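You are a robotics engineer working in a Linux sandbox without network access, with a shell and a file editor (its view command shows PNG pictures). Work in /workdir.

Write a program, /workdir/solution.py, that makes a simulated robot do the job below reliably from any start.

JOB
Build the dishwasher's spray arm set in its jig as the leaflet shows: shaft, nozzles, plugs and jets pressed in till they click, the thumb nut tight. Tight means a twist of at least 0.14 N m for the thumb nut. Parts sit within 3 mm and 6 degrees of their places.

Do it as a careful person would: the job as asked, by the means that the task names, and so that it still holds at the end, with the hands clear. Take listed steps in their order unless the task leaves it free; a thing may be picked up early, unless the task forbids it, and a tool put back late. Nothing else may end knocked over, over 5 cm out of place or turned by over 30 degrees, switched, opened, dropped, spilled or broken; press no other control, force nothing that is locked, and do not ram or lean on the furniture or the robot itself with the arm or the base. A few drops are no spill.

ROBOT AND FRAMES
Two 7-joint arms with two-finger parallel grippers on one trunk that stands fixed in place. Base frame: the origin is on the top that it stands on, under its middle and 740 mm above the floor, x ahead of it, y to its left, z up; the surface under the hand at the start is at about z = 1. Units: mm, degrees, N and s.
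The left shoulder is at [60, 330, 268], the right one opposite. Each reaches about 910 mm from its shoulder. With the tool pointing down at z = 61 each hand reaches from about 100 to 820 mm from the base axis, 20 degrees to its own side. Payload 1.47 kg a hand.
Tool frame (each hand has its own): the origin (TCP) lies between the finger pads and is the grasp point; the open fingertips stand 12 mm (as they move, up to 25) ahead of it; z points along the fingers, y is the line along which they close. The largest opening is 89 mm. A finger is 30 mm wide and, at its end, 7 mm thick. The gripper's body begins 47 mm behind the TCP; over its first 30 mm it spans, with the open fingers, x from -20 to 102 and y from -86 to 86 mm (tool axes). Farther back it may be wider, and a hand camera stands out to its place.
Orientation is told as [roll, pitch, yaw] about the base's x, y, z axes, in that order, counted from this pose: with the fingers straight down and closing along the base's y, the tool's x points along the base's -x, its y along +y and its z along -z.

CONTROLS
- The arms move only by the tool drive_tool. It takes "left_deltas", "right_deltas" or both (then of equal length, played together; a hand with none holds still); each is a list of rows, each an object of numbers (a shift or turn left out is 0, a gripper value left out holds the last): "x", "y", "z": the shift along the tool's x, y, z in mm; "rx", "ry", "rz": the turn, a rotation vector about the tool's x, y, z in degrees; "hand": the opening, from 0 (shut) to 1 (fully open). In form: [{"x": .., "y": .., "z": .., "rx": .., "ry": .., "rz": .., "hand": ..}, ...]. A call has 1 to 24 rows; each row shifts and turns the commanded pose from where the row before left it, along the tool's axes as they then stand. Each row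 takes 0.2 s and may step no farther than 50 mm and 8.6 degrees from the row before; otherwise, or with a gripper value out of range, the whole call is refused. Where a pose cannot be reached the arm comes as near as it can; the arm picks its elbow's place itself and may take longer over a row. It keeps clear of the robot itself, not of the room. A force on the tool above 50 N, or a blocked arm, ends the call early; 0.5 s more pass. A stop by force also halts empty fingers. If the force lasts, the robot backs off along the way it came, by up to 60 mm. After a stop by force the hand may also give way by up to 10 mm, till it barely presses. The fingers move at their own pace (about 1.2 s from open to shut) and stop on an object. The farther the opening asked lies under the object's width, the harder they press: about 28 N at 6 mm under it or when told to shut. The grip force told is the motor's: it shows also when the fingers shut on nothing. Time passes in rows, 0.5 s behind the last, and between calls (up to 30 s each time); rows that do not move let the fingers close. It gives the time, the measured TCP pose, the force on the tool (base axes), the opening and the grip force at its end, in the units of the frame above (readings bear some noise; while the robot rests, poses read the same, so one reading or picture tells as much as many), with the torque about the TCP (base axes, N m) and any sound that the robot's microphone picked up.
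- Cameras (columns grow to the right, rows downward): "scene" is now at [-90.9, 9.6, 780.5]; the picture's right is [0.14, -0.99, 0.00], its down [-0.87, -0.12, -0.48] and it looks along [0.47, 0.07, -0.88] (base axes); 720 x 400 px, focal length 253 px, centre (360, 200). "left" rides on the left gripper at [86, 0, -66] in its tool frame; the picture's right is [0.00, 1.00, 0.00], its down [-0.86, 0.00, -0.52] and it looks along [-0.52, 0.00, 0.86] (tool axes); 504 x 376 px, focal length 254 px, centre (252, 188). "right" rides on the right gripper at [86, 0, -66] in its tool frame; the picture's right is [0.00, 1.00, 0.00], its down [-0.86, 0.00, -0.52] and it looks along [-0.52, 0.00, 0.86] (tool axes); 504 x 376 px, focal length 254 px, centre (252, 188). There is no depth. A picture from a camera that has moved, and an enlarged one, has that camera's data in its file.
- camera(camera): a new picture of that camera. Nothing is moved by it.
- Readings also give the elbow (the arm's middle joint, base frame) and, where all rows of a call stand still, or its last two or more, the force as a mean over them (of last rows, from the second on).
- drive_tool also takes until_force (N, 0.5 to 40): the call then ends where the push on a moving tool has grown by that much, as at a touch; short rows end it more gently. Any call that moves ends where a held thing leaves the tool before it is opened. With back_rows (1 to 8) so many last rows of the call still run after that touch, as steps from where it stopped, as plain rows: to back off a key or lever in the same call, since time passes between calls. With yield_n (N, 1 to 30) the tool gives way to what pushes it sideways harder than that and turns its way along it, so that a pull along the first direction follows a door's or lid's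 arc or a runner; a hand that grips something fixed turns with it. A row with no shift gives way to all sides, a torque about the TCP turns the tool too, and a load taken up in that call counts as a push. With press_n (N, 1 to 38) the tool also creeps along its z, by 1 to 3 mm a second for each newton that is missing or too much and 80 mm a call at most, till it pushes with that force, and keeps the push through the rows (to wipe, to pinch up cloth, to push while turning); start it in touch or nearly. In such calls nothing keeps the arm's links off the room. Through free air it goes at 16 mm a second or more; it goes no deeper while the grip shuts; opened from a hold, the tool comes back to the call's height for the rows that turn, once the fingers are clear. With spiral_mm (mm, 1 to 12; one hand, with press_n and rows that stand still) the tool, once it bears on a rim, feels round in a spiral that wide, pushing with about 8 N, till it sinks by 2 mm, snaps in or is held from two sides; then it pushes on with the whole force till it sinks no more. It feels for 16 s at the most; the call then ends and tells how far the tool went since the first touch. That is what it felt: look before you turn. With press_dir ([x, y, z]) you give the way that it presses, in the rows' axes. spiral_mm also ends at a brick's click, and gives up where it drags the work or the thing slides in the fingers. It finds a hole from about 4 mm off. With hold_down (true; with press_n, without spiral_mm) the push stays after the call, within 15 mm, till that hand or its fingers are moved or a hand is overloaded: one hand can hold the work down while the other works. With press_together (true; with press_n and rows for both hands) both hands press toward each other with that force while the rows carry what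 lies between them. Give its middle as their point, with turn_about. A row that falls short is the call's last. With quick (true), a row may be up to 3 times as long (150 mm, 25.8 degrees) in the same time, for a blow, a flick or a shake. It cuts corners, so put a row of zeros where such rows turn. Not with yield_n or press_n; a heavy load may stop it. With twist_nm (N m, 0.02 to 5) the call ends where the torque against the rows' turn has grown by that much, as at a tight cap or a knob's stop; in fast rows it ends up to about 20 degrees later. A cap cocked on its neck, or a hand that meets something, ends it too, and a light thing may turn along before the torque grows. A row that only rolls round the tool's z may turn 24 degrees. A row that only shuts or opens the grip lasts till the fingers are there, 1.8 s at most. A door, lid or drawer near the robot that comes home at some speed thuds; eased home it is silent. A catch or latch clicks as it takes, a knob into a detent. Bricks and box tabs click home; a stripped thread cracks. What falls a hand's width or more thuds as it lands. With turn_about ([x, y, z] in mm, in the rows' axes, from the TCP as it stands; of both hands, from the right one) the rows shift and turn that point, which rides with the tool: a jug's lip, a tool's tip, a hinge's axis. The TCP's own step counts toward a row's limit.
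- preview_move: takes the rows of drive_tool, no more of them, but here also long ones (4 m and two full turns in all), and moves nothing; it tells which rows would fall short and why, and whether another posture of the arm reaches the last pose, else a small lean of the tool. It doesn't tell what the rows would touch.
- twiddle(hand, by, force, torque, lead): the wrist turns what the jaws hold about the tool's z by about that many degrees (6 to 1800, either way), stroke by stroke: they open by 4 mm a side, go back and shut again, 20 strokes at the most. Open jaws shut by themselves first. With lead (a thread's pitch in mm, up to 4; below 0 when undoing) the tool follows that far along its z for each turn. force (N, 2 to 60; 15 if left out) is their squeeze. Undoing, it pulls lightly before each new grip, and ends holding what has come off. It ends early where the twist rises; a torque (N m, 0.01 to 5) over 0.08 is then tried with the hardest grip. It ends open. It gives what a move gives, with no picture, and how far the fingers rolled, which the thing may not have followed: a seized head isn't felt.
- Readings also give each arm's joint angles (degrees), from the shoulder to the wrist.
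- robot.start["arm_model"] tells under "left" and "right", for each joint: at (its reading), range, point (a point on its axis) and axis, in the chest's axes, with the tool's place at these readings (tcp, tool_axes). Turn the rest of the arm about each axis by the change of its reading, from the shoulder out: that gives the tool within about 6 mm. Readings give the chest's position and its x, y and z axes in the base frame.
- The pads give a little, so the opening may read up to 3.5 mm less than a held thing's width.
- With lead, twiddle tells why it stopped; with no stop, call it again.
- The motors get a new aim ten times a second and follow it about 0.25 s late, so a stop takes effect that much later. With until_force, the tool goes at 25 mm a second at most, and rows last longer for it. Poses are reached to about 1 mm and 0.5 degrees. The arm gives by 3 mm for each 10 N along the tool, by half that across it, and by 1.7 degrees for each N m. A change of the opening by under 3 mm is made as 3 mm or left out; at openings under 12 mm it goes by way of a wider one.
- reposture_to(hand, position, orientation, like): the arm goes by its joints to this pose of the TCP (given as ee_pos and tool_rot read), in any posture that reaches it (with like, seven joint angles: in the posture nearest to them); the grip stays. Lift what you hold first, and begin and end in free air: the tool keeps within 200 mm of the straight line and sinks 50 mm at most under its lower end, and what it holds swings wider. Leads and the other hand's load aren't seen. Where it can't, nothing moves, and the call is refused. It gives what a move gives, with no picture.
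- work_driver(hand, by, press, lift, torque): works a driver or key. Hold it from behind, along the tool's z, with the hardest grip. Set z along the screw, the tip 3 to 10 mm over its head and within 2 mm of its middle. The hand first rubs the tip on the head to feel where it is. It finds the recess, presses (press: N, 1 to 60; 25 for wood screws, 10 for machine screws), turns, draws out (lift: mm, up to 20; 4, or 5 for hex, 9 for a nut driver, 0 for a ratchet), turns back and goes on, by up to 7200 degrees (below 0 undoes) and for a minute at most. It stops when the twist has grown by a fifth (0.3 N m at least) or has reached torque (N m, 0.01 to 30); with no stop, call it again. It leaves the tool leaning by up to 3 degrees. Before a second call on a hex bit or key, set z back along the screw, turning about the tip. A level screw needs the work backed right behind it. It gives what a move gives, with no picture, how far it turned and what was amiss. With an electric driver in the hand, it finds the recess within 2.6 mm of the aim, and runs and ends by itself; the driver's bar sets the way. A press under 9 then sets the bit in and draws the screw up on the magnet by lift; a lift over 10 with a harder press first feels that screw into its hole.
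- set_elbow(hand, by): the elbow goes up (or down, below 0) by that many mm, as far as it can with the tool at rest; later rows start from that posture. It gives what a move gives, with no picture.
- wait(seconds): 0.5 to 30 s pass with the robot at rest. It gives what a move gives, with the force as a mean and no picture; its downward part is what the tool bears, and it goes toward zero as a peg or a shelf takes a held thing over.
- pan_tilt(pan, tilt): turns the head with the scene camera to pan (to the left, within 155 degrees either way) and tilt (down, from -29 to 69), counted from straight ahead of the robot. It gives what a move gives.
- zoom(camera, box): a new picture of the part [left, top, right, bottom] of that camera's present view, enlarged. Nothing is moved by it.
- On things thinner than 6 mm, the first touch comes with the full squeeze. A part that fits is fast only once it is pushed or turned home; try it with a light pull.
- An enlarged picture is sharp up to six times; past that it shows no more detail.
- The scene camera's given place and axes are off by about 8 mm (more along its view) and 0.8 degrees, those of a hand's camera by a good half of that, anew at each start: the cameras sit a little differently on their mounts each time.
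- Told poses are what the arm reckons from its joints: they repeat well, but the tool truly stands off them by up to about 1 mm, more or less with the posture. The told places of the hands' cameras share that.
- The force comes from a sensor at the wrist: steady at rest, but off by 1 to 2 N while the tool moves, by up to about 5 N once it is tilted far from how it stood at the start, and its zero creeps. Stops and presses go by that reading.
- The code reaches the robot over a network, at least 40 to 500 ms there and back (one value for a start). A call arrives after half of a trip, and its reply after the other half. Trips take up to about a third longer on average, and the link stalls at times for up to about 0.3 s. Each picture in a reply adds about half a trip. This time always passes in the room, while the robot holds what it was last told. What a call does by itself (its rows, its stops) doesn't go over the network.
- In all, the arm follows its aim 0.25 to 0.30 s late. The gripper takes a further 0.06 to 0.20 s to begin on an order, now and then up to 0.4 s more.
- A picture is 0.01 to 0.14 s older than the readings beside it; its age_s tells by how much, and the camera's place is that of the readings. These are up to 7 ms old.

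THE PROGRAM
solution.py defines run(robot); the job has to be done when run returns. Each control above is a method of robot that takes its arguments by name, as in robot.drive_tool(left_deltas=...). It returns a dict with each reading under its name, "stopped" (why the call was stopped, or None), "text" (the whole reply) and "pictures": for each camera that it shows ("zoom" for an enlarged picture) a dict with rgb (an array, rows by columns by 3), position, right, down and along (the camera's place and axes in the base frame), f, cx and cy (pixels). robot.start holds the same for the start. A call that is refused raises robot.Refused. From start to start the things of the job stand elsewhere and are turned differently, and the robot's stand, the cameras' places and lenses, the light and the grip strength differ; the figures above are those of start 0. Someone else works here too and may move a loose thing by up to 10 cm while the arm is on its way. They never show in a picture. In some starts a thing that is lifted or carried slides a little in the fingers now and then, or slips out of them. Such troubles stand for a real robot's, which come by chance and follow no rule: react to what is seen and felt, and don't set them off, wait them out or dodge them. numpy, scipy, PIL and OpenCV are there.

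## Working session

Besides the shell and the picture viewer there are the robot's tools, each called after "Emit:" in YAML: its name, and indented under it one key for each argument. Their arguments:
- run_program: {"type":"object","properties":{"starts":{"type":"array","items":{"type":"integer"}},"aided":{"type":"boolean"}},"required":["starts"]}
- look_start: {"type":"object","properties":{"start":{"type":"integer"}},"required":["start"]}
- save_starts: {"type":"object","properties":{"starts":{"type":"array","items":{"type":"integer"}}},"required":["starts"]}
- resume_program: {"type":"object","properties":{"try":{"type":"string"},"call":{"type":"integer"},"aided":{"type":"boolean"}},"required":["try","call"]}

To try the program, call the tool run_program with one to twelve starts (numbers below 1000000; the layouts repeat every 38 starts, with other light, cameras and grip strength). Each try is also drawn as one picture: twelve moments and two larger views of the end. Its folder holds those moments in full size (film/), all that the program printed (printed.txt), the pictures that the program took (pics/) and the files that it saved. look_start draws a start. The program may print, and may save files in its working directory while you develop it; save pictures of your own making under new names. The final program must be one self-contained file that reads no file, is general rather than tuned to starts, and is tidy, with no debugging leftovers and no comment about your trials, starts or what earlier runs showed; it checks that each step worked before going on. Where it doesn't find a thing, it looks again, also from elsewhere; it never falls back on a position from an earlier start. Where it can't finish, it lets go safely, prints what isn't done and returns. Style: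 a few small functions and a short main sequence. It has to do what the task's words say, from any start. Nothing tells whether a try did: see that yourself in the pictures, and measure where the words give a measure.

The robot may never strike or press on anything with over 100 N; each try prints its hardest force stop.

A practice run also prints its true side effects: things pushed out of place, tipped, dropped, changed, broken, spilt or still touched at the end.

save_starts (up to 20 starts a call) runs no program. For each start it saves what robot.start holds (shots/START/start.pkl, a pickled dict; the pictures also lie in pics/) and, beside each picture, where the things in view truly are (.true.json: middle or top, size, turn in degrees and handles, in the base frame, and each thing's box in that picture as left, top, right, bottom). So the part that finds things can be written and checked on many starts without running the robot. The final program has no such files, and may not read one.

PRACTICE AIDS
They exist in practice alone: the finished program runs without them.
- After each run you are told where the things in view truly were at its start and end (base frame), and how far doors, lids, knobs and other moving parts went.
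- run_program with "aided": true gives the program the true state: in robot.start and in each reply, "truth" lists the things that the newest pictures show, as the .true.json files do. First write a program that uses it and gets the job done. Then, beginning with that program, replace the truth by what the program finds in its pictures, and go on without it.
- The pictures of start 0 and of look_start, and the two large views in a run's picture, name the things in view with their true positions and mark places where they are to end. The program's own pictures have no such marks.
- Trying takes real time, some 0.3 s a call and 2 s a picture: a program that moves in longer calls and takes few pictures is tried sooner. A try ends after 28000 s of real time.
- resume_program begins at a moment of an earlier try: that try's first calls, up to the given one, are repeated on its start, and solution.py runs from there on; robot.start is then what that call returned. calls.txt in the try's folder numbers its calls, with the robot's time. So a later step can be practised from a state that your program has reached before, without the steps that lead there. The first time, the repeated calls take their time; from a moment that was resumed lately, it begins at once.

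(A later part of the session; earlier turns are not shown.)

View /tmp/m.png

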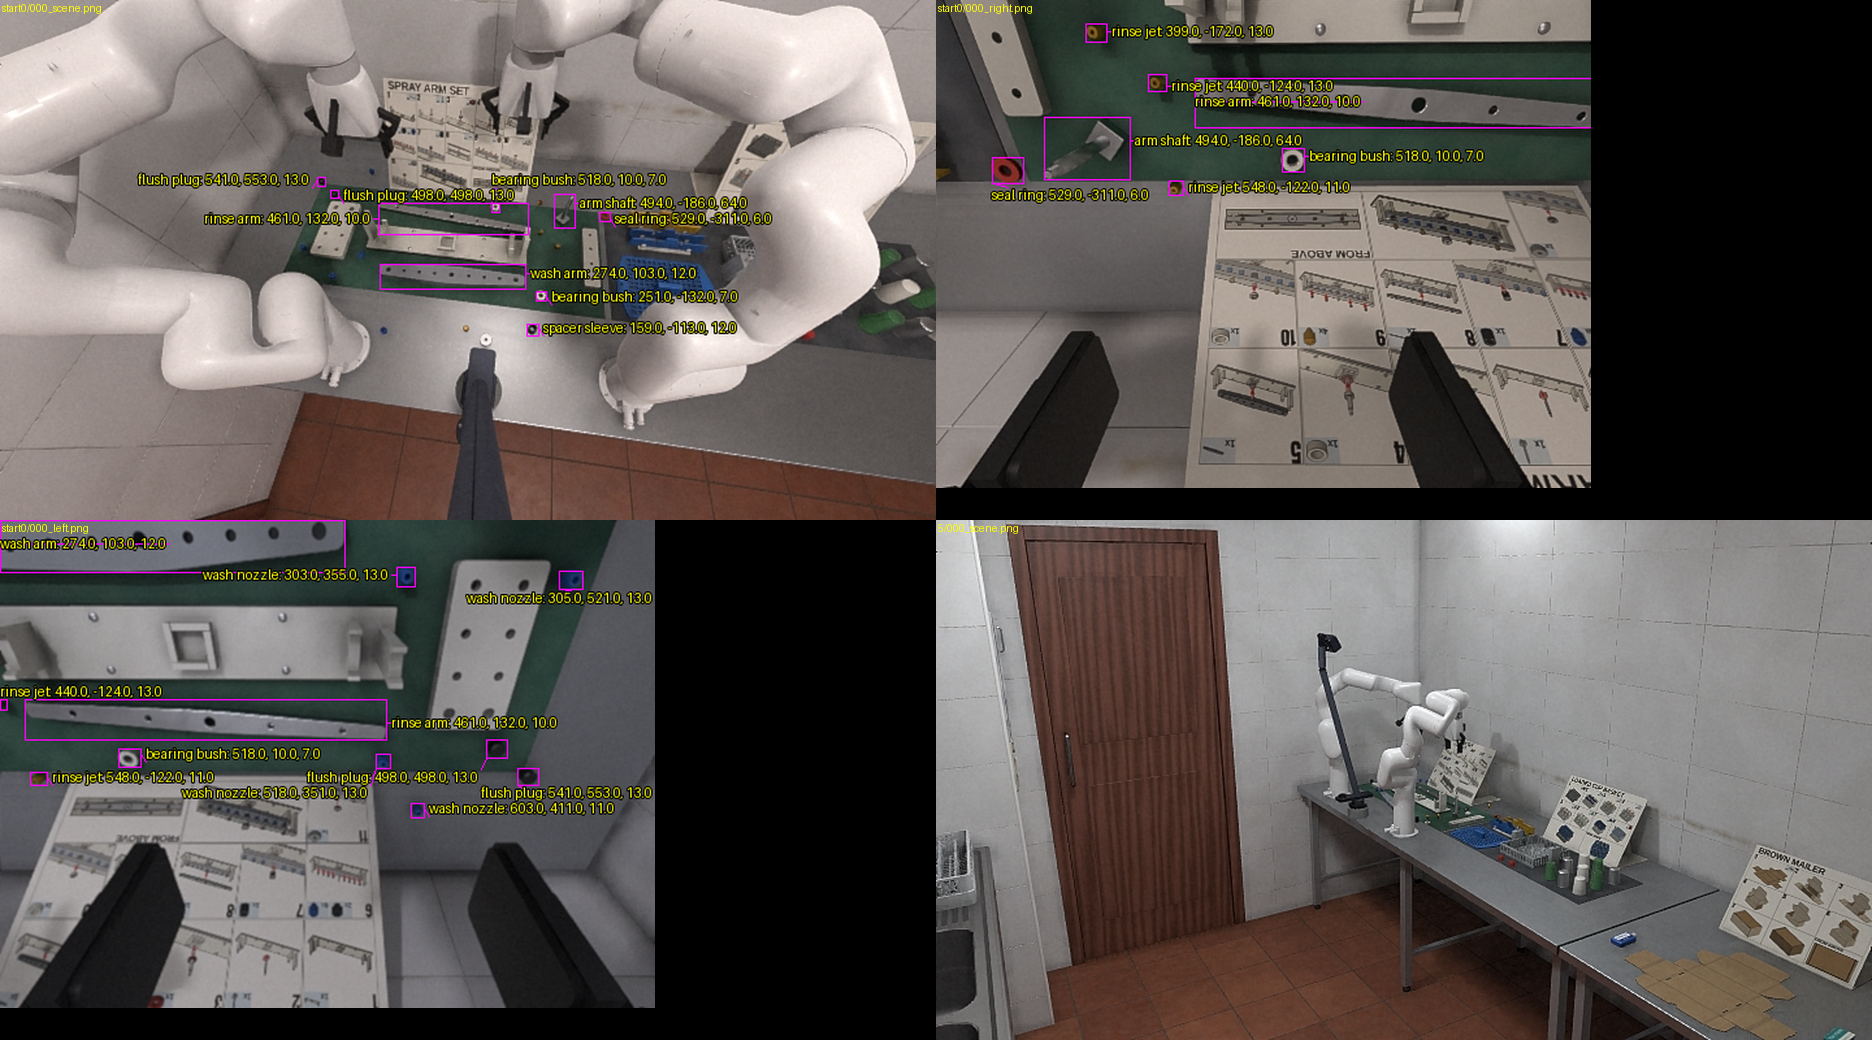

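```bash
cd /workdir && cat > dev/truth.py <<'E'
import json,glob,numpy as np
def things(s):
    out=[]
    for f in sorted(glob.glob(f'/workdir/shots/{s%38}/pics/*.true.json')):
        d=json.load(open(f))
        d=d if isinstance(d,list) else d.get('things',d)
        for t in d:
            if not any(o['name']==t['name'] and np.allclose(o['centre'],t['centre'],atol=3) for o in out): out.append(t)
    return out
E
python - <<'E'
import sys; sys.path.insert(0,'dev')
import json,pickle,numpy as np
print(open('shots/0/pics/000_left.true.json').read()[:700])
from truth import *
for s in range(38):
    T=things(s); d=pickle.load(open(f'shots/{s}/start.pkl','rb'))
    far=max((min(np.hypot(t['centre'][0]-60,t['centre'][1]-y) for y in(330,-330)),t['name']) for t in T)
    j=[(t['centre'],t['yaw']) for t in T if 'jig' in t['name']]
    print(s,len(T),j,round(far[0]),far[1],d['left_elbow'],d['left_ee_pos'],d['right_ee_pos'],d['chest position'],d['arm_model']['left']['point'][0])
print(set(t['name'] for s in range(38) for t in things(s)))
E
```

```text
{"time_s": 0.0, "things": [{"name": "seal ring", "centre": [529.0, -311.0, 6.0], "size": [29.0, 28.0, 8.0], "yaw": 58.0, "tilt": 0, "foot_top_z": [2.0, 10.0]}, {"name": "bearing bush", "centre": [518.0, 10.0, 7.0], "size": [24.0, 23.0, 10.0], "yaw": 95.0, "tilt": 0, "foot_top_z": [2.0, 12.0], "box": [91, 176, 108, 190]}, {"name": "bearing bush", "centre": [251.0, -132.0, 7.0], "size": [24.0, 23.0, 10.0], "yaw": 85.0, "tilt": 0, "foot_top_z": [2.0, 12.0]}, {"name": "spacer sleeve", "centre": [159.0, -113.0, 12.0], "size": [22.0, 21.0, 24.0], "yaw": -77.0, "tilt": 0, "foot_top_z": [0.0, 24.0]}, {"name": "wash arm", "centre": [274.0, 103.0, 12.0], "size": [380.0, 50.0, 20.0], "yaw": -88.0, "til
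0 16 [] 559 bearing bush [14.0, 495.0, 511.0] [371.1, 276.5, 339.3] [495.4, -23.5, 310.6] [0.0, 0.0, 267.9] [60.0, 330.0, 0.0]
1 16 [] 589 bearing bush [62.0, 246.1, 554.2] [411.5, 491.6, 331.3] [390.7, 32.1, 298.8] [-0.0, -0.2, 268.0] [60.0, 330.0, 0.0]
2 16 [] 627 bearing bush [57.3, 305.0, 564.8] [68.7, 730.5, 347.7] [387.9, 52.6, 284.6] [-0.1, -0.1, 268.2] [60.0, 330.0, 0.0]
3 16 [] 552 wash nozzle [38.2, 364.9, 562.9] [425.1, 183.6, 311.6] [406.6, -221.5, 259.8] [-0.1, 0.0, 267.9] [60.0, 330.0, 0.0]
4 16 [] 620 arm shaft [-8.8, 222.9, 537.0] [365.4, 428.3, 306.8] [462.8, -5.3, 316.2] [0.1, -0.1, 268.0] [60.0, 330.0, 0.0]
5 16 [([369.0, 30.0, 55.0], -90.0)] 655 leaflet [42.9, 361.1, 563.9] [427.7, 176.6, 303.2] [421.7, -190.0, 315.8] [0.1, 0.1, 267.9] [60.0, 330.0, 0.0]
6 16 [] 569 arm shaft [-10.0, 398.9, 549.0] [390.6, 248.6, 302.9] [430.3, -169.8, 268.7] [0.1, -0.1, 267.9] [60.0, 330.0, 0.0]
7 16 [] 582 arm shaft [50.0, 353.0, 565.0] [381.7, 86.1, 350.4] [396.3, -239.9, 269.5] [0.1, -0.1, 268.0] [60.0, 330.0, 0.0]
8 16 [] 583 bearing bush [11.1, 385.0, 556.0] [405.5, 222.6, 307.0] [432.9, -164.1, 273.0] [0.2, -0.1, 268.0] [60.0, 330.0, 0.0]
9 16 [] 471 rinse jet [10.1, 386.7, 556.0] [404.1, 224.9, 292.0] [423.6, -186.5, 272.7] [-0.0, -0.1, 268.0] [60.0, 330.0, 0.0]
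10 15 [([370.0, -70.0, 55.0], -90.0)] 640 leaflet [34.9, 366.2, 561.8] [376.0, 109.6, 315.2] [407.1, -220.2, 264.5] [-0.1, 0.1, 268.0] [60.0, 330.0, 0.0]
11 16 [] 532 wash nozzle [40.1, 276.0, 560.0] [406.4, 495.7, 296.7] [387.4, 59.6, 309.8] [0.0, -0.0, 267.8] [60.0, 330.0, 0.0]
12 16 [] 576 wash nozzle [128.1, 289.9, 555.0] [461.1, 38.4, 226.9] [348.4, -304.4, 339.0] [-0.1, -0.0, 268.1] [60.0, 330.0, 0.0]
13 16 [] 509 wash nozzle [47.1, 488.1, 520.1] [390.8, 248.2, 345.3] [383.0, -83.3, 354.9] [-0.0, -0.1, 268.0] [60.0, 330.0, 0.0]
14 16 [] 544 wash nozzle [-6.2, 440.9, 536.1] [338.6, 196.4, 348.4] [372.8, -120.0, 321.8] [0.2, -0.1, 268.0] [60.0, 330.0, 0.0]
15 16 [] 545 rinse jet [-14.0, 450.9, 530.0] [370.5, 277.7, 341.0] [390.5, -31.1, 327.4] [0.1, -0.2, 268.0] [60.0, 330.0, 0.0]
16 16 [([370.0, -70.0, 55.0], -90.0)] 634 leaflet [112.0, 296.0, 558.9] [459.4, 55.1, 254.5] [438.0, -349.5, 266.0] [0.1, -0.1, 268.1] [60.0, 330.0, 0.0]
17 16 [] 546 wash nozzle [-1.0, 222.0, 539.0] [406.4, 345.7, 264.1] [462.1, 6.9, 312.4] [-0.1, 0.0, 268.0] [60.0, 330.0, 0.0]
18 16 [] 596 seal ring [17.9, 499.0, 509.1] [371.9, 275.5, 339.0] [386.2, -64.5, 332.9] [0.1, -0.1, 268.1] [60.0, 330.0, 0.0]
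19 16 [] 653 rinse jet [9.9, 282.9, 557.9] [390.4, 474.4, 345.4] [462.4, 16.2, 328.9] [0.2, -0.0, 268.1] [60.0, 330.0, 0.0]
20 16 [] 620 spacer sleeve [69.0, 337.0, 565.0] [442.0, 136.6, 265.0] [407.3, -218.0, 257.6] [-0.0, -0.2, 267.9] [60.0, 330.0, 0.0]
21 16 [] 615 bearing bush [43.0, 402.0, 556.0] [369.4, 127.3, 304.3] [387.0, -253.2, 348.7] [0.0, 0.0, 268.1] [60.0, 330.0, 0.0]
22 16 [([370.0, -70.0, 55.0], -90.0)] 636 leaflet [62.0, 320.0, 566.1] [388.7, 46.0, 337.0] [491.8, -353.4, 284.8] [-0.1, 0.0, 267.9] [60.0, 330.0, 0.0]
23 16 [] 568 flush plug [49.2, 340.9, 565.0] [384.2, 75.9, 327.6] [377.2, -267.7, 322.3] [-0.2, -0.0, 267.9] [60.0, 330.0, 0.0]
24 16 [([369.0, 30.0, 55.0], -90.0)] 658 leaflet [48.9, 357.0, 564.0] [380.8, 89.9, 289.9] [403.7, -226.2, 320.1] [0.2, -0.1, 268.0] [60.0, 330.0, 0.0]
25 16 [] 609 bearing bush [22.7, 265.2, 556.1] [379.0, 495.9, 355.7] [384.6, 73.1, 345.0] [0.1, -0.1, 268.2] [60.0, 330.0, 0.0]
26 16 [] 543 flush plug [35.2, 363.9, 563.1] [376.7, 108.0, 326.7] [342.0, -191.5, 355.0] [-0.0, 0.1, 267.9] [60.0, 330.0, 0.0]
27 16 [] 558 wash nozzle [56.1, 344.0, 565.2] [385.0, 72.6, 330.0] [361.8, -288.2, 318.5] [0.1, -0.1, 267.9] [60.0, 330.0, 0.0]
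28 15 [([370.0, -70.0, 55.0], -90.0)] 651 leaflet [116.9, 292.1, 558.1] [460.9, 43.4, 265.8] [379.8, -264.1, 335.2] [-0.0, 0.1, 268.0] [60.0, 330.0, 0.0]
29 16 [] 497 seal ring [18.0, 460.0, 532.1] [343.4, 188.9, 337.3] [382.8, -82.4, 355.9] [-0.1, -0.1, 267.9] [60.0, 330.0, 0.0]
30 16 [] 498 rinse jet [76.1, 330.1, 565.1] [445.4, 126.3, 256.6] [345.6, -183.1, 345.2] [-0.1, -0.0, 268.0] [60.0, 330.0, 0.0]
31 16 [([369.0, 80.0, 55.0], -90.0)] 512 flush plug [0.1, 503.9, 501.9] [374.7, 323.3, 342.9] [381.7, -87.9, 316.3] [0.0, -0.1, 267.9] [60.0, 330.0, 0.0]
32 16 [] 631 seal ring [56.9, 303.9, 565.2] [68.7, 730.2, 347.4] [386.9, 60.5, 285.4] [0.1, -0.0, 268.1] [60.0, 330.0, 0.0]
33 16 [] 595 wash nozzle [56.8, 303.7, 565.0] [68.0, 730.5, 301.7] [389.4, 38.3, 336.3] [0.0, 0.1, 267.9] [60.0, 330.0, 0.0]
34 16 [([370.0, -70.0, 55.0], -90.0)] 643 leaflet [51.0, 339.0, 565.0] [385.0, 73.5, 316.0] [445.3, -331.1, 287.4] [0.1, 0.1, 268.0] [60.0, 330.0, 0.0]
35 16 [] 533 wash nozzle [57.1, 305.0, 565.0] [68.2, 730.5, 357.4] [387.0, 59.2, 280.2] [-0.0, 0.1, 267.9] [60.0, 330.0, 0.0]
36 16 [] 668 wash nozzle [57.0, 307.9, 565.2] [68.2, 730.8, 260.8] [462.6, 12.6, 346.7] [-0.0, -0.1, 267.9] [60.0, 330.0, 0.0]
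37 16 [([369.0, 30.0, 55.0], -90.0)] 658 leaflet [102.1, 307.0, 562.1] [478.5, 111.4, 269.2] [424.8, -183.4, 259.7] [-0.2, 0.0, 267.9] [60.0, 330.0, 0.0]
{'arm shaft', 'wash nozzle', 'thumb nut', 'spray arm jig', 'rinse arm', 'leaflet', 'jet holder', 'cross divider', 'rinse jet', 'bearing bush', 'wash arm', 'flush plug', 'spacer sleeve', 'seal ring', 'nozzle holder'}
```

```bash
mkdir -p /workdir/src && cd /workdir && cat > src/a_geom.py <<'E'
"""Builds the dishwasher's spray arm set in its jig, in the order of the leaflet.

Lengths are in mm, poses are 4 x 4 matrices in the base frame, joint angles are in radians.
"""
import itertools
from dataclasses import dataclass

import cv2
import numpy as np
from scipy import ndimage
from scipy.optimize import least_squares
from scipy.spatial.transform import Rotation


class Failed(Exception):
    """A step did not work out."""


# ---------------------------------------------------------------- geometry

def frame(origin=(0, 0, 0), **turns):
    """A pose at `origin`, turned about its own axes by so many degrees, in the order given."""
    pose = np.eye(4)
    pose[:3, 3] = origin
    for axis, angle in turns.items():
        pose[:3, :3] = pose[:3, :3] @ cv2.Rodrigues(np.radians(angle) * np.eye(3)['xyz'.index(axis)])[0]
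    return pose


def nudge(six):
    """The pose made of a shift and a rotation vector in degrees."""
    pose = frame(six[:3])
    pose[:3, :3] = cv2.Rodrigues(np.radians(np.array(six[3:], float)))[0]
    return pose


def raised(pose, height):
    return frame((0, 0, height)) @ pose


def moved(pose, points):
    return np.asarray(points) @ pose[:3, :3].T + pose[:3, 3]


def heading(vector):
    return np.degrees(np.arctan2(vector[1], vector[0]))


def length(vectors):
    return np.linalg.norm(vectors, axis=-1)


inverse = np.linalg.inv


def block(pose, low, high, margin=0):
    """An obstacle: the box between two corners in the axes of `pose`, grown by a margin."""
    low, high = np.array(low, float), np.array(high, float)
    return inverse(pose @ frame((low + high) / 2)), (high - low) / 2, margin


def distance_to(blocks, points):
    """Distance from each point to the nearest block, below zero inside one."""
    nearest = np.full(points.shape[:-1], np.inf)
    for to_local, half, margin in blocks:
        out = np.abs(moved(to_local, points)) - half
        nearest = np.minimum(nearest, length(np.maximum(out, 0)) + np.minimum(out.max(-1), 0) - margin)
    return nearest


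E
cat > src/b_arm.py <<'E'
# ---------------------------------------------------------------- the arms

OPEN = 88.9
STRAIGHT_DOWN = frame(y=180)
PARKED = np.radians([0, -30, 0, 105, 0, 135, 0])


def fingertip(width):
    """How far the fingertips stand ahead of the TCP at this opening."""
    return np.sqrt(55 ** 2 - (width / 2 - 9) ** 2) - 30


def finger_balls(width):
    """Balls (x, y, z, radius) in tool axes that fill the finger on the +y side."""
    rows = [(3.5, 3.5, 4, (-11.5, -4, 4, 11.5)), (6.5, 14, 7, (-9, 0, 9)), (8, 28, 10, (-8, 8)),
            (14, 45, 14, (-6, 6)), (22, 62, 20, (0,))]
    return np.array([(x, width / 2 + out, fingertip(width) - back, r) for out, back, r, xs in rows for x in xs])


def hand_balls(width):
    side = np.vstack([finger_balls(width), (0, 35 + 0.3 * width, -70, 25)])
    body = [(0, 0, -70, 23), (0, 0, -118, 56), (0, 0, -170, 46), (88, 0, -78, 30), (55, 0, -108, 30)]
    return np.vstack([side, side * (1, -1, 1, 1), body])


class Arm:
    """Kinematics and shape of one arm, with its last readings and what it carries."""

    def __init__(self, name, start):
        model = start['arm_model'][name]
        chest = frame(start['chest position'])
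        chest[:3, :3] = np.transpose(start['chest axes'])
        tool = frame(model['tcp'])
        tool[:3, :3] = np.transpose(model['tool_axes'])
        self.name, self.model_tool, self.model_q = name, chest @ tool, np.radians(model['at'])
        self.low, self.high = np.radians(model['range']).T
        self.points = moved(chest, model['point'])
        self.axes = np.array(model['axis']) @ chest[:3, :3].T
        self.axes /= length(self.axes)[:, None]
        self.base = self.points[0] * (1, 1, 0)
        self.load = np.zeros((0, 4))
        self.camera_error = np.eye(4)
        self.read(start)

    def read(self, reply):
        self.q = np.radians(reply[self.name + '_joint angles'])
        roll, pitch, yaw = reply[self.name + '_tool_rot']
        self.pose = frame(reply[self.name + '_ee_pos'], z=yaw, y=pitch, x=roll) @ STRAIGHT_DOWN
        self.width = reply[self.name + '_grip_width']
        self.force = np.array(reply[self.name + '_force'])

    def links(self, q):
        """For each posture, how the base and the seven links have moved from the model's posture."""
        links = [np.tile(np.eye(4), (len(q), 1, 1))]
        for angle, axis, point in zip((q - self.model_q).T[..., None, None], self.axes, self.points):
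            cross, step = np.cross(np.eye(3), axis), links[0].copy()
            step[:, :3, :3] += np.sin(angle) * cross + (1 - np.cos(angle)) * (cross @ cross)
            step[:, :3, 3] = point - step[:, :3, :3] @ point
            links.append(links[-1] @ step)
        return np.stack(links, 1)

    def tool(self, q):
        return self.links(q)[:, 7] @ self.model_tool

    def solve(self, goals, q, rounds=30):
        """Postures near `q` that put the tool at the goals, and which of them get there."""
        for _ in range(rounds):
            links = self.links(q)
            tool = links[:, 7] @ self.model_tool
            axes = np.einsum('njab,jb->nja', links[:, :7, :3, :3], self.axes)
            points = np.einsum('njab,jb->nja', links[:, :7, :3, :3], self.points) + links[:, :7, :3, 3]
            turn = Rotation.from_matrix(goals[..., :3, :3] @ tool[:, :3, :3].transpose(0, 2, 1)).as_rotvec()
            error = np.hstack([(goals[..., :3, 3] - tool[:, :3, 3]) / 300, turn])
            jacobian = np.dstack([np.cross(axes, tool[:, None, :3, 3] - points) / 300, axes])
            normal = jacobian.transpose(0, 2, 1) @ jacobian + 1e-3 * np.eye(6)
            step = (jacobian @ np.linalg.solve(normal, error[..., None]))[..., 0]
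            step /= np.maximum(1, np.abs(step).max(1, keepdims=True) / 0.4)
            q = np.clip(q + step, self.low + 0.07, self.high - 0.07)
        return q, length(error) < 1e-3

    def seeds(self, goal):
        """Starting guesses for `solve`: the present posture, elbow up or aside, wrist either way."""
        swing = heading(goal[:3, 3] - self.base) * np.sign(self.axes[0, 2])
        guesses = [(swing, 0, 0, 80, 0, 80, 0), (swing, -10, 0, 50, 160, -50, 0), (swing, -10, 0, 50, -160, -50, 0)]
        for side in (-1, 1):
            guesses += [(swing + 35 * side, 10, -40 * side, 70, 0, 70, 0),
                        (swing + 30 * side, 0, 0, 60, 90 * side, 80, 0), (swing + 30 * side, 0, 0, 60, -90 * side, 80, 0)]
        return np.vstack([self.q, np.radians(guesses)])

    def balls(self, q, width):
        """Balls that fill the arm in each posture: centres, radii and their rank from base to hand."""
        shoulder, _, upper, elbow, wrist = self.points[:5]
        bend = wrist + self.axes[4] * ((elbow - wrist) @ self.axes[4])
        rows = [(0, 0, *self.base[:2], z, r) for z, r in ((0, 72), (60, 54), (110, 54), (160, 54), (210, 62))]
        rows += [(2, 1, *shoulder + u * (upper - shoulder), r) for u, r in ((0, 85), (0.33, 80), (0.66, 55), (1, 60))]
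        rows += [(3, 2, *elbow, 85)]
        rows += [(4, 3, *bend + u * (wrist - bend), r) for u, r in ((0.15, 65), (0.36, 55), (0.55, 48), (0.77, 55))]
        rows += [(4, 4, *wrist, 62)] + [(6, 5, *moved(self.model_tool, (0, 0, z)), 48) for z in (-250, -210)]
        rows += [(7, 6, *moved(self.model_tool, b[:3]), b[3]) for b in np.vstack([hand_balls(width), self.load])]
        rows = np.array(rows)
        links = self.links(q)[:, rows[:, 0].astype(int), :3]
        return np.einsum('nmab,mb->nma', links[..., :3], rows[:, 2:5]) + links[..., 3], rows[:, 5], rows[:, 1]

    def clearance(self, q, width, blocks, other, other_q):
        """For each posture, the least gap to the blocks, to the arm itself and to the other arm."""
        centres, radii, rank = self.balls(q, width)
        gaps = (distance_to(blocks, centres) - radii)[:, rank > 0].min(1)
        a, b = np.nonzero(rank[:, None] - rank >= 3)
        own = length(centres[:, a] - centres[:, b]) - radii[a] - radii[b]
        others, other_radii, _ = other.balls(other_q[None], other.width)
        between = length(centres[:, :, None] - others[0]) - radii[:, None] - other_radii
        return np.minimum.reduce([gaps, own.min(1), between.min((1, 2))])


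E
cat > /tmp/t1.py <<'E'
import pickle,time,sys
exec(open('src/a_geom.py').read()+open('src/b_arm.py').read())
np.set_printoptions(suppress=True,precision=1,linewidth=200)
ims=[]
for s in (0,5,2,12):
    d=pickle.load(open(f'shots/{s}/start.pkl','rb'))
    p=d['pictures']['scene'];k=2 if s in(0,2) else 4
    im=cv2.resize(p['rgb'],None,fx=k,fy=k,interpolation=cv2.INTER_CUBIC)
    A=[Arm(h,d) for h in('left','right')]
    for a,o in (A,A[::-1]):
        c,r,_=a.balls(a.q[None],a.width)
        q=(c[0]-p['position'])@np.array([p['right'],p['down'],p['along']]).T
        for x,rr in zip(q,r): cv2.circle(im,(int(k*(x[0]/x[2]*p['f']+p['cx'])),int(k*(x[1]/x[2]*p['f']+p['cy']))),int(k*rr/x[2]*p['f']),(255,0,0),1)
        t=time.time();print(a.clearance(np.array([a.q,PARKED]*50),a.width,[],o,o.q)[:2],time.time()-t,(a.tool(a.q[None])[0]-a.pose)[:3,3],a.tool(PARKED[None])[0,:3,3])
    if k==4:
        u,v=q[8,:2]/q[8,2]*p['f']+[p['cx'],p['cy']];u=int(np.clip(u*4-720,0,im.shape[1]-1440));v=int(np.clip(v*4-400,0,im.shape[0]-800));im=im[v:v+800,u:u+1440]
    ims.append(cv2.resize(im,(960,533),interpolation=cv2.INTER_AREA))
cv2.imwrite('/tmp/m.png',np.vstack([np.hstack(ims[:2]),np.hstack(ims[2:])])[...,::-1])
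g=frame((400,100,100),x=180);t=time.time();q,ok=a.solve(g,np.tile(a.seeds(g),(24,1)));print(np.degrees(q[:10]),ok[:10],time.time()-t)
E
python /tmp/t1.py
```

```text
[71.4 32.4] 0.03418445587158203 [ 0.  -0.2  0.2] [212.  330.1 459.7]
[77.6 32.4] 0.017584800720214844 [-0.2 -0.   0.3] [ 212.3 -329.9  459.7]
[79.4 32.3] 0.020741939544677734 [-0.2  0.1 -0.4] [212.1 330.1 459.7]
[76.3 32.4] 0.016412734985351562 [-0.4  0.4 -0.3] [ 212.4 -329.9  459.7]
[76.1 32.4] 0.019208669662475586 [ 0.3 -0.4 -0.1] [212.  330.1 460. ]
[80.2 32.5] 0.01333165168762207 [ 0.1 -0.4 -0. ] [ 212.2 -330.   459.9]
[83.2 32.4] 0.014286994934082031 [-0.1 -0.1 -0.2] [211.9 330.  459.9]
[66.  32.3] 0.00995779037475586 [-0.   0.2  0.2] [ 212.1 -329.9  460. ]
[[ 171.   -89.1  -79.5  102.1  -86.9  100.1 -171. ]
 [  50.7   23.4    1.   108.2   -0.5   48.4   52. ]
 [ 171.   -77.8  -91.5   81.9  102.3  -90.2  -82.6]
 [  74.7   70.4  -67.9   56.5 -118.6  -83.6 -156.3]
 [  20.2   28.    35.2  107.5  -20.4   50.8   65.4]
 [  35.    24.5   18.4  108.   -10.    49.    58.4]
 [  16.5   29.4   39.6  107.3  -23.5   51.6   67.4]
 [  84.7   28.6  -37.2  107.5   21.8   51.2   37. ]
 [  50.2   23.4    1.6  108.2   -0.8   48.4   52.2]
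 [  61.4   23.8  -10.7  108.1    5.7   48.6   47.8]] [False  True False  True  True  True  True  True  True  True] 0.08166217803955078
```

View /tmp/m.png

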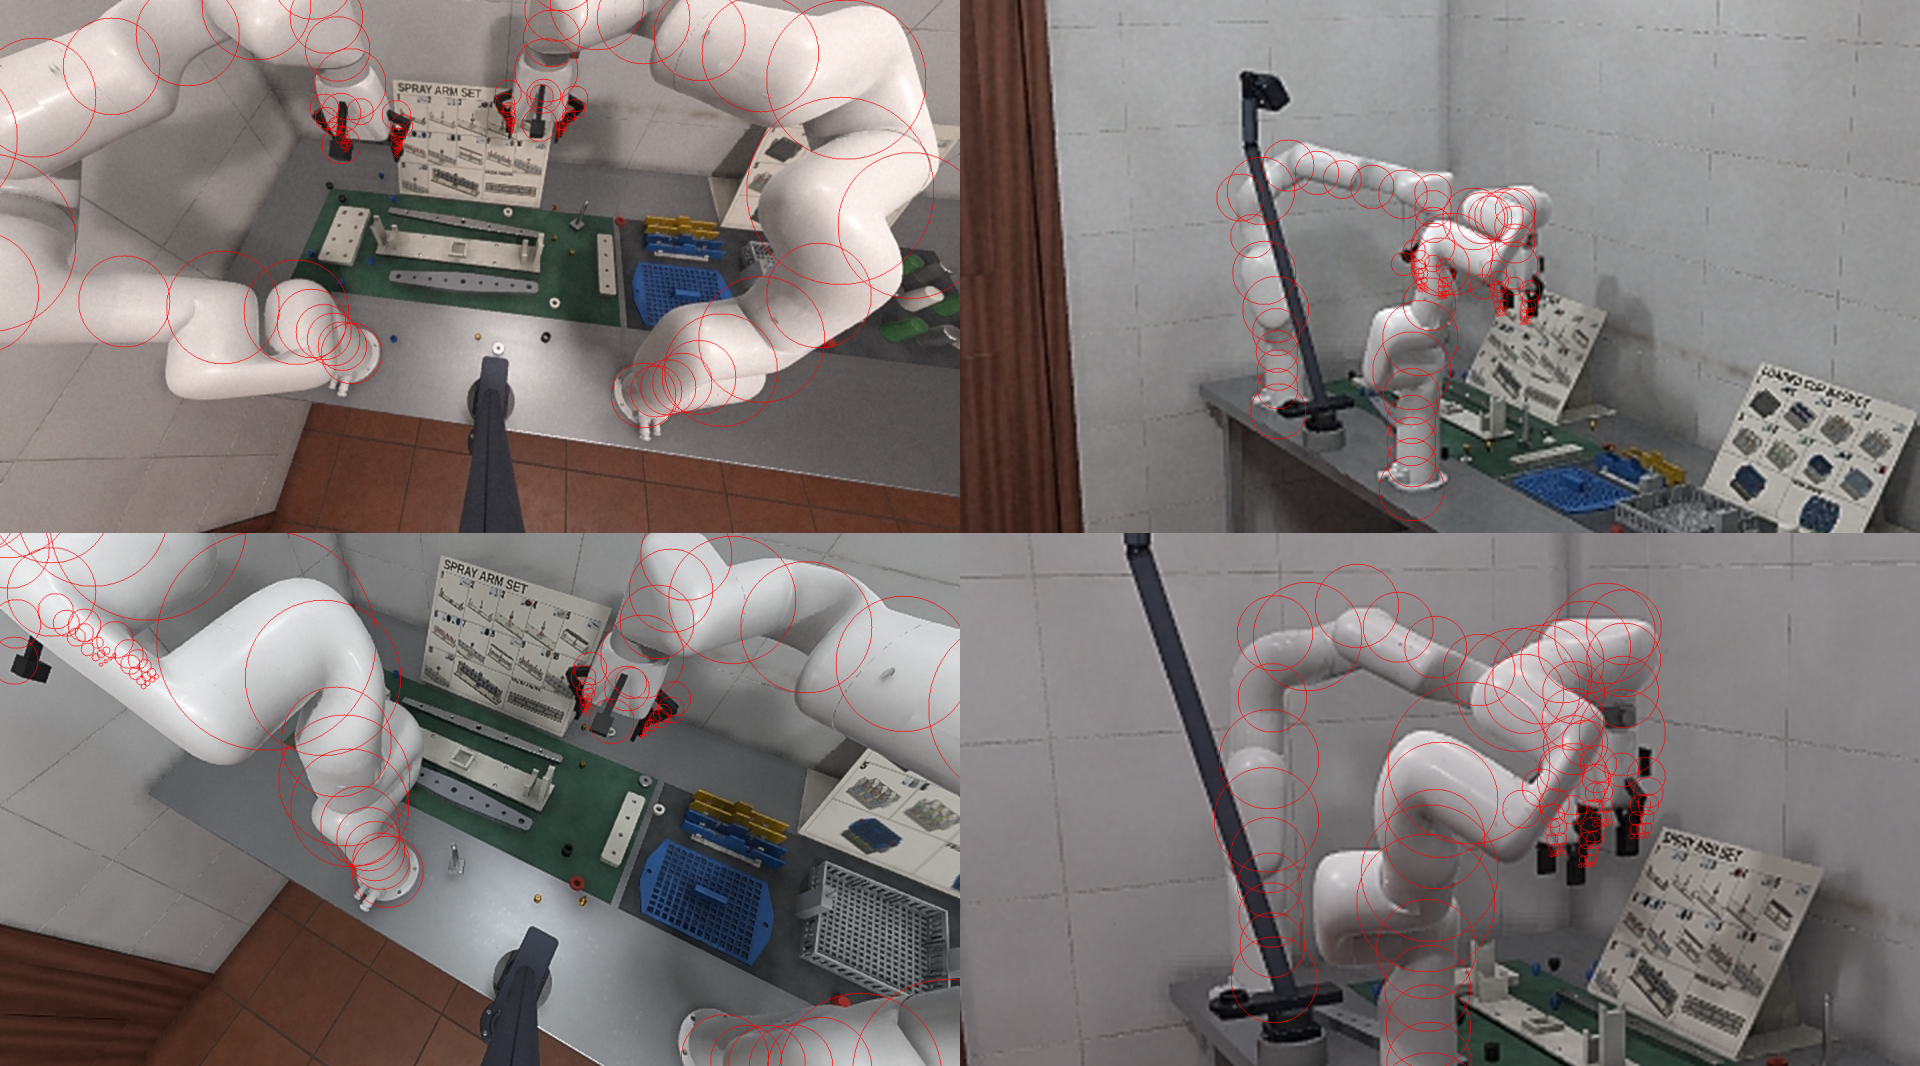

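```bash
cd /workdir && cat > /tmp/t1.py <<'E'
import pickle,time,sys
exec(open('src/a_geom.py').read()+open('src/b_arm.py').read())
np.set_printoptions(suppress=True,precision=1,linewidth=200)
ims=[]
for s in (0,10,2,12):
    d=pickle.load(open(f'shots/{s}/start.pkl','rb'))
    p=d['pictures']['scene'];k=2 if s in(0,2) else 4
    im=cv2.resize(p['rgb'],None,fx=k,fy=k,interpolation=cv2.INTER_CUBIC)
    A=[Arm(h,d) for h in('left','right')]
    def circ(P,rr,col,w=1):
        x=(P-p['position'])@np.array([p['right'],p['down'],p['along']]).T
        cv2.circle(im,(int(k*(x[0]/x[2]*p['f']+p['cx'])),int(k*(x[1]/x[2]*p['f']+p['cy']))),int(k*rr/x[2]*p['f']),col,w);return x
    for a,o in (A,A[::-1]):
        c,r,_=a.balls(a.q[None],a.width)
        q=np.array([circ(x,rr,(255,255,0)) for x,rr in zip(c[0],r)])
        S,_,U,E,W=a.points[:5];B=W+a.axes[4]*((E-W)@a.axes[4])
        for sg,col in((1,(255,0,0)),(-1,(0,0,255))):
            circ(S+sg*90*a.axes[1],50,col,2);circ(E+sg*60*a.axes[3],45,col,2);circ(W+sg*50*a.axes[5],35,col,2)
    for x in(-50,0,50,100): circ(np.array([x,0,100]),10,(0,255,0),2)
    if k==4:
        u,v=q[8,:2]/q[8,2]*p['f']+[p['cx'],p['cy']];u=int(np.clip(u*4-720,0,im.shape[1]-1440));v=int(np.clip(v*4-300,0,im.shape[0]-800));im=im[v:v+800,u:u+1440]
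    ims.append(cv2.resize(im,(960,533),interpolation=cv2.INTER_AREA))
cv2.imwrite('/tmp/m.png',np.vstack([np.hstack(ims[:2]),np.hstack(ims[2:])])[...,::-1])
E
python /tmp/t1.py
```

```text
(no output)
```

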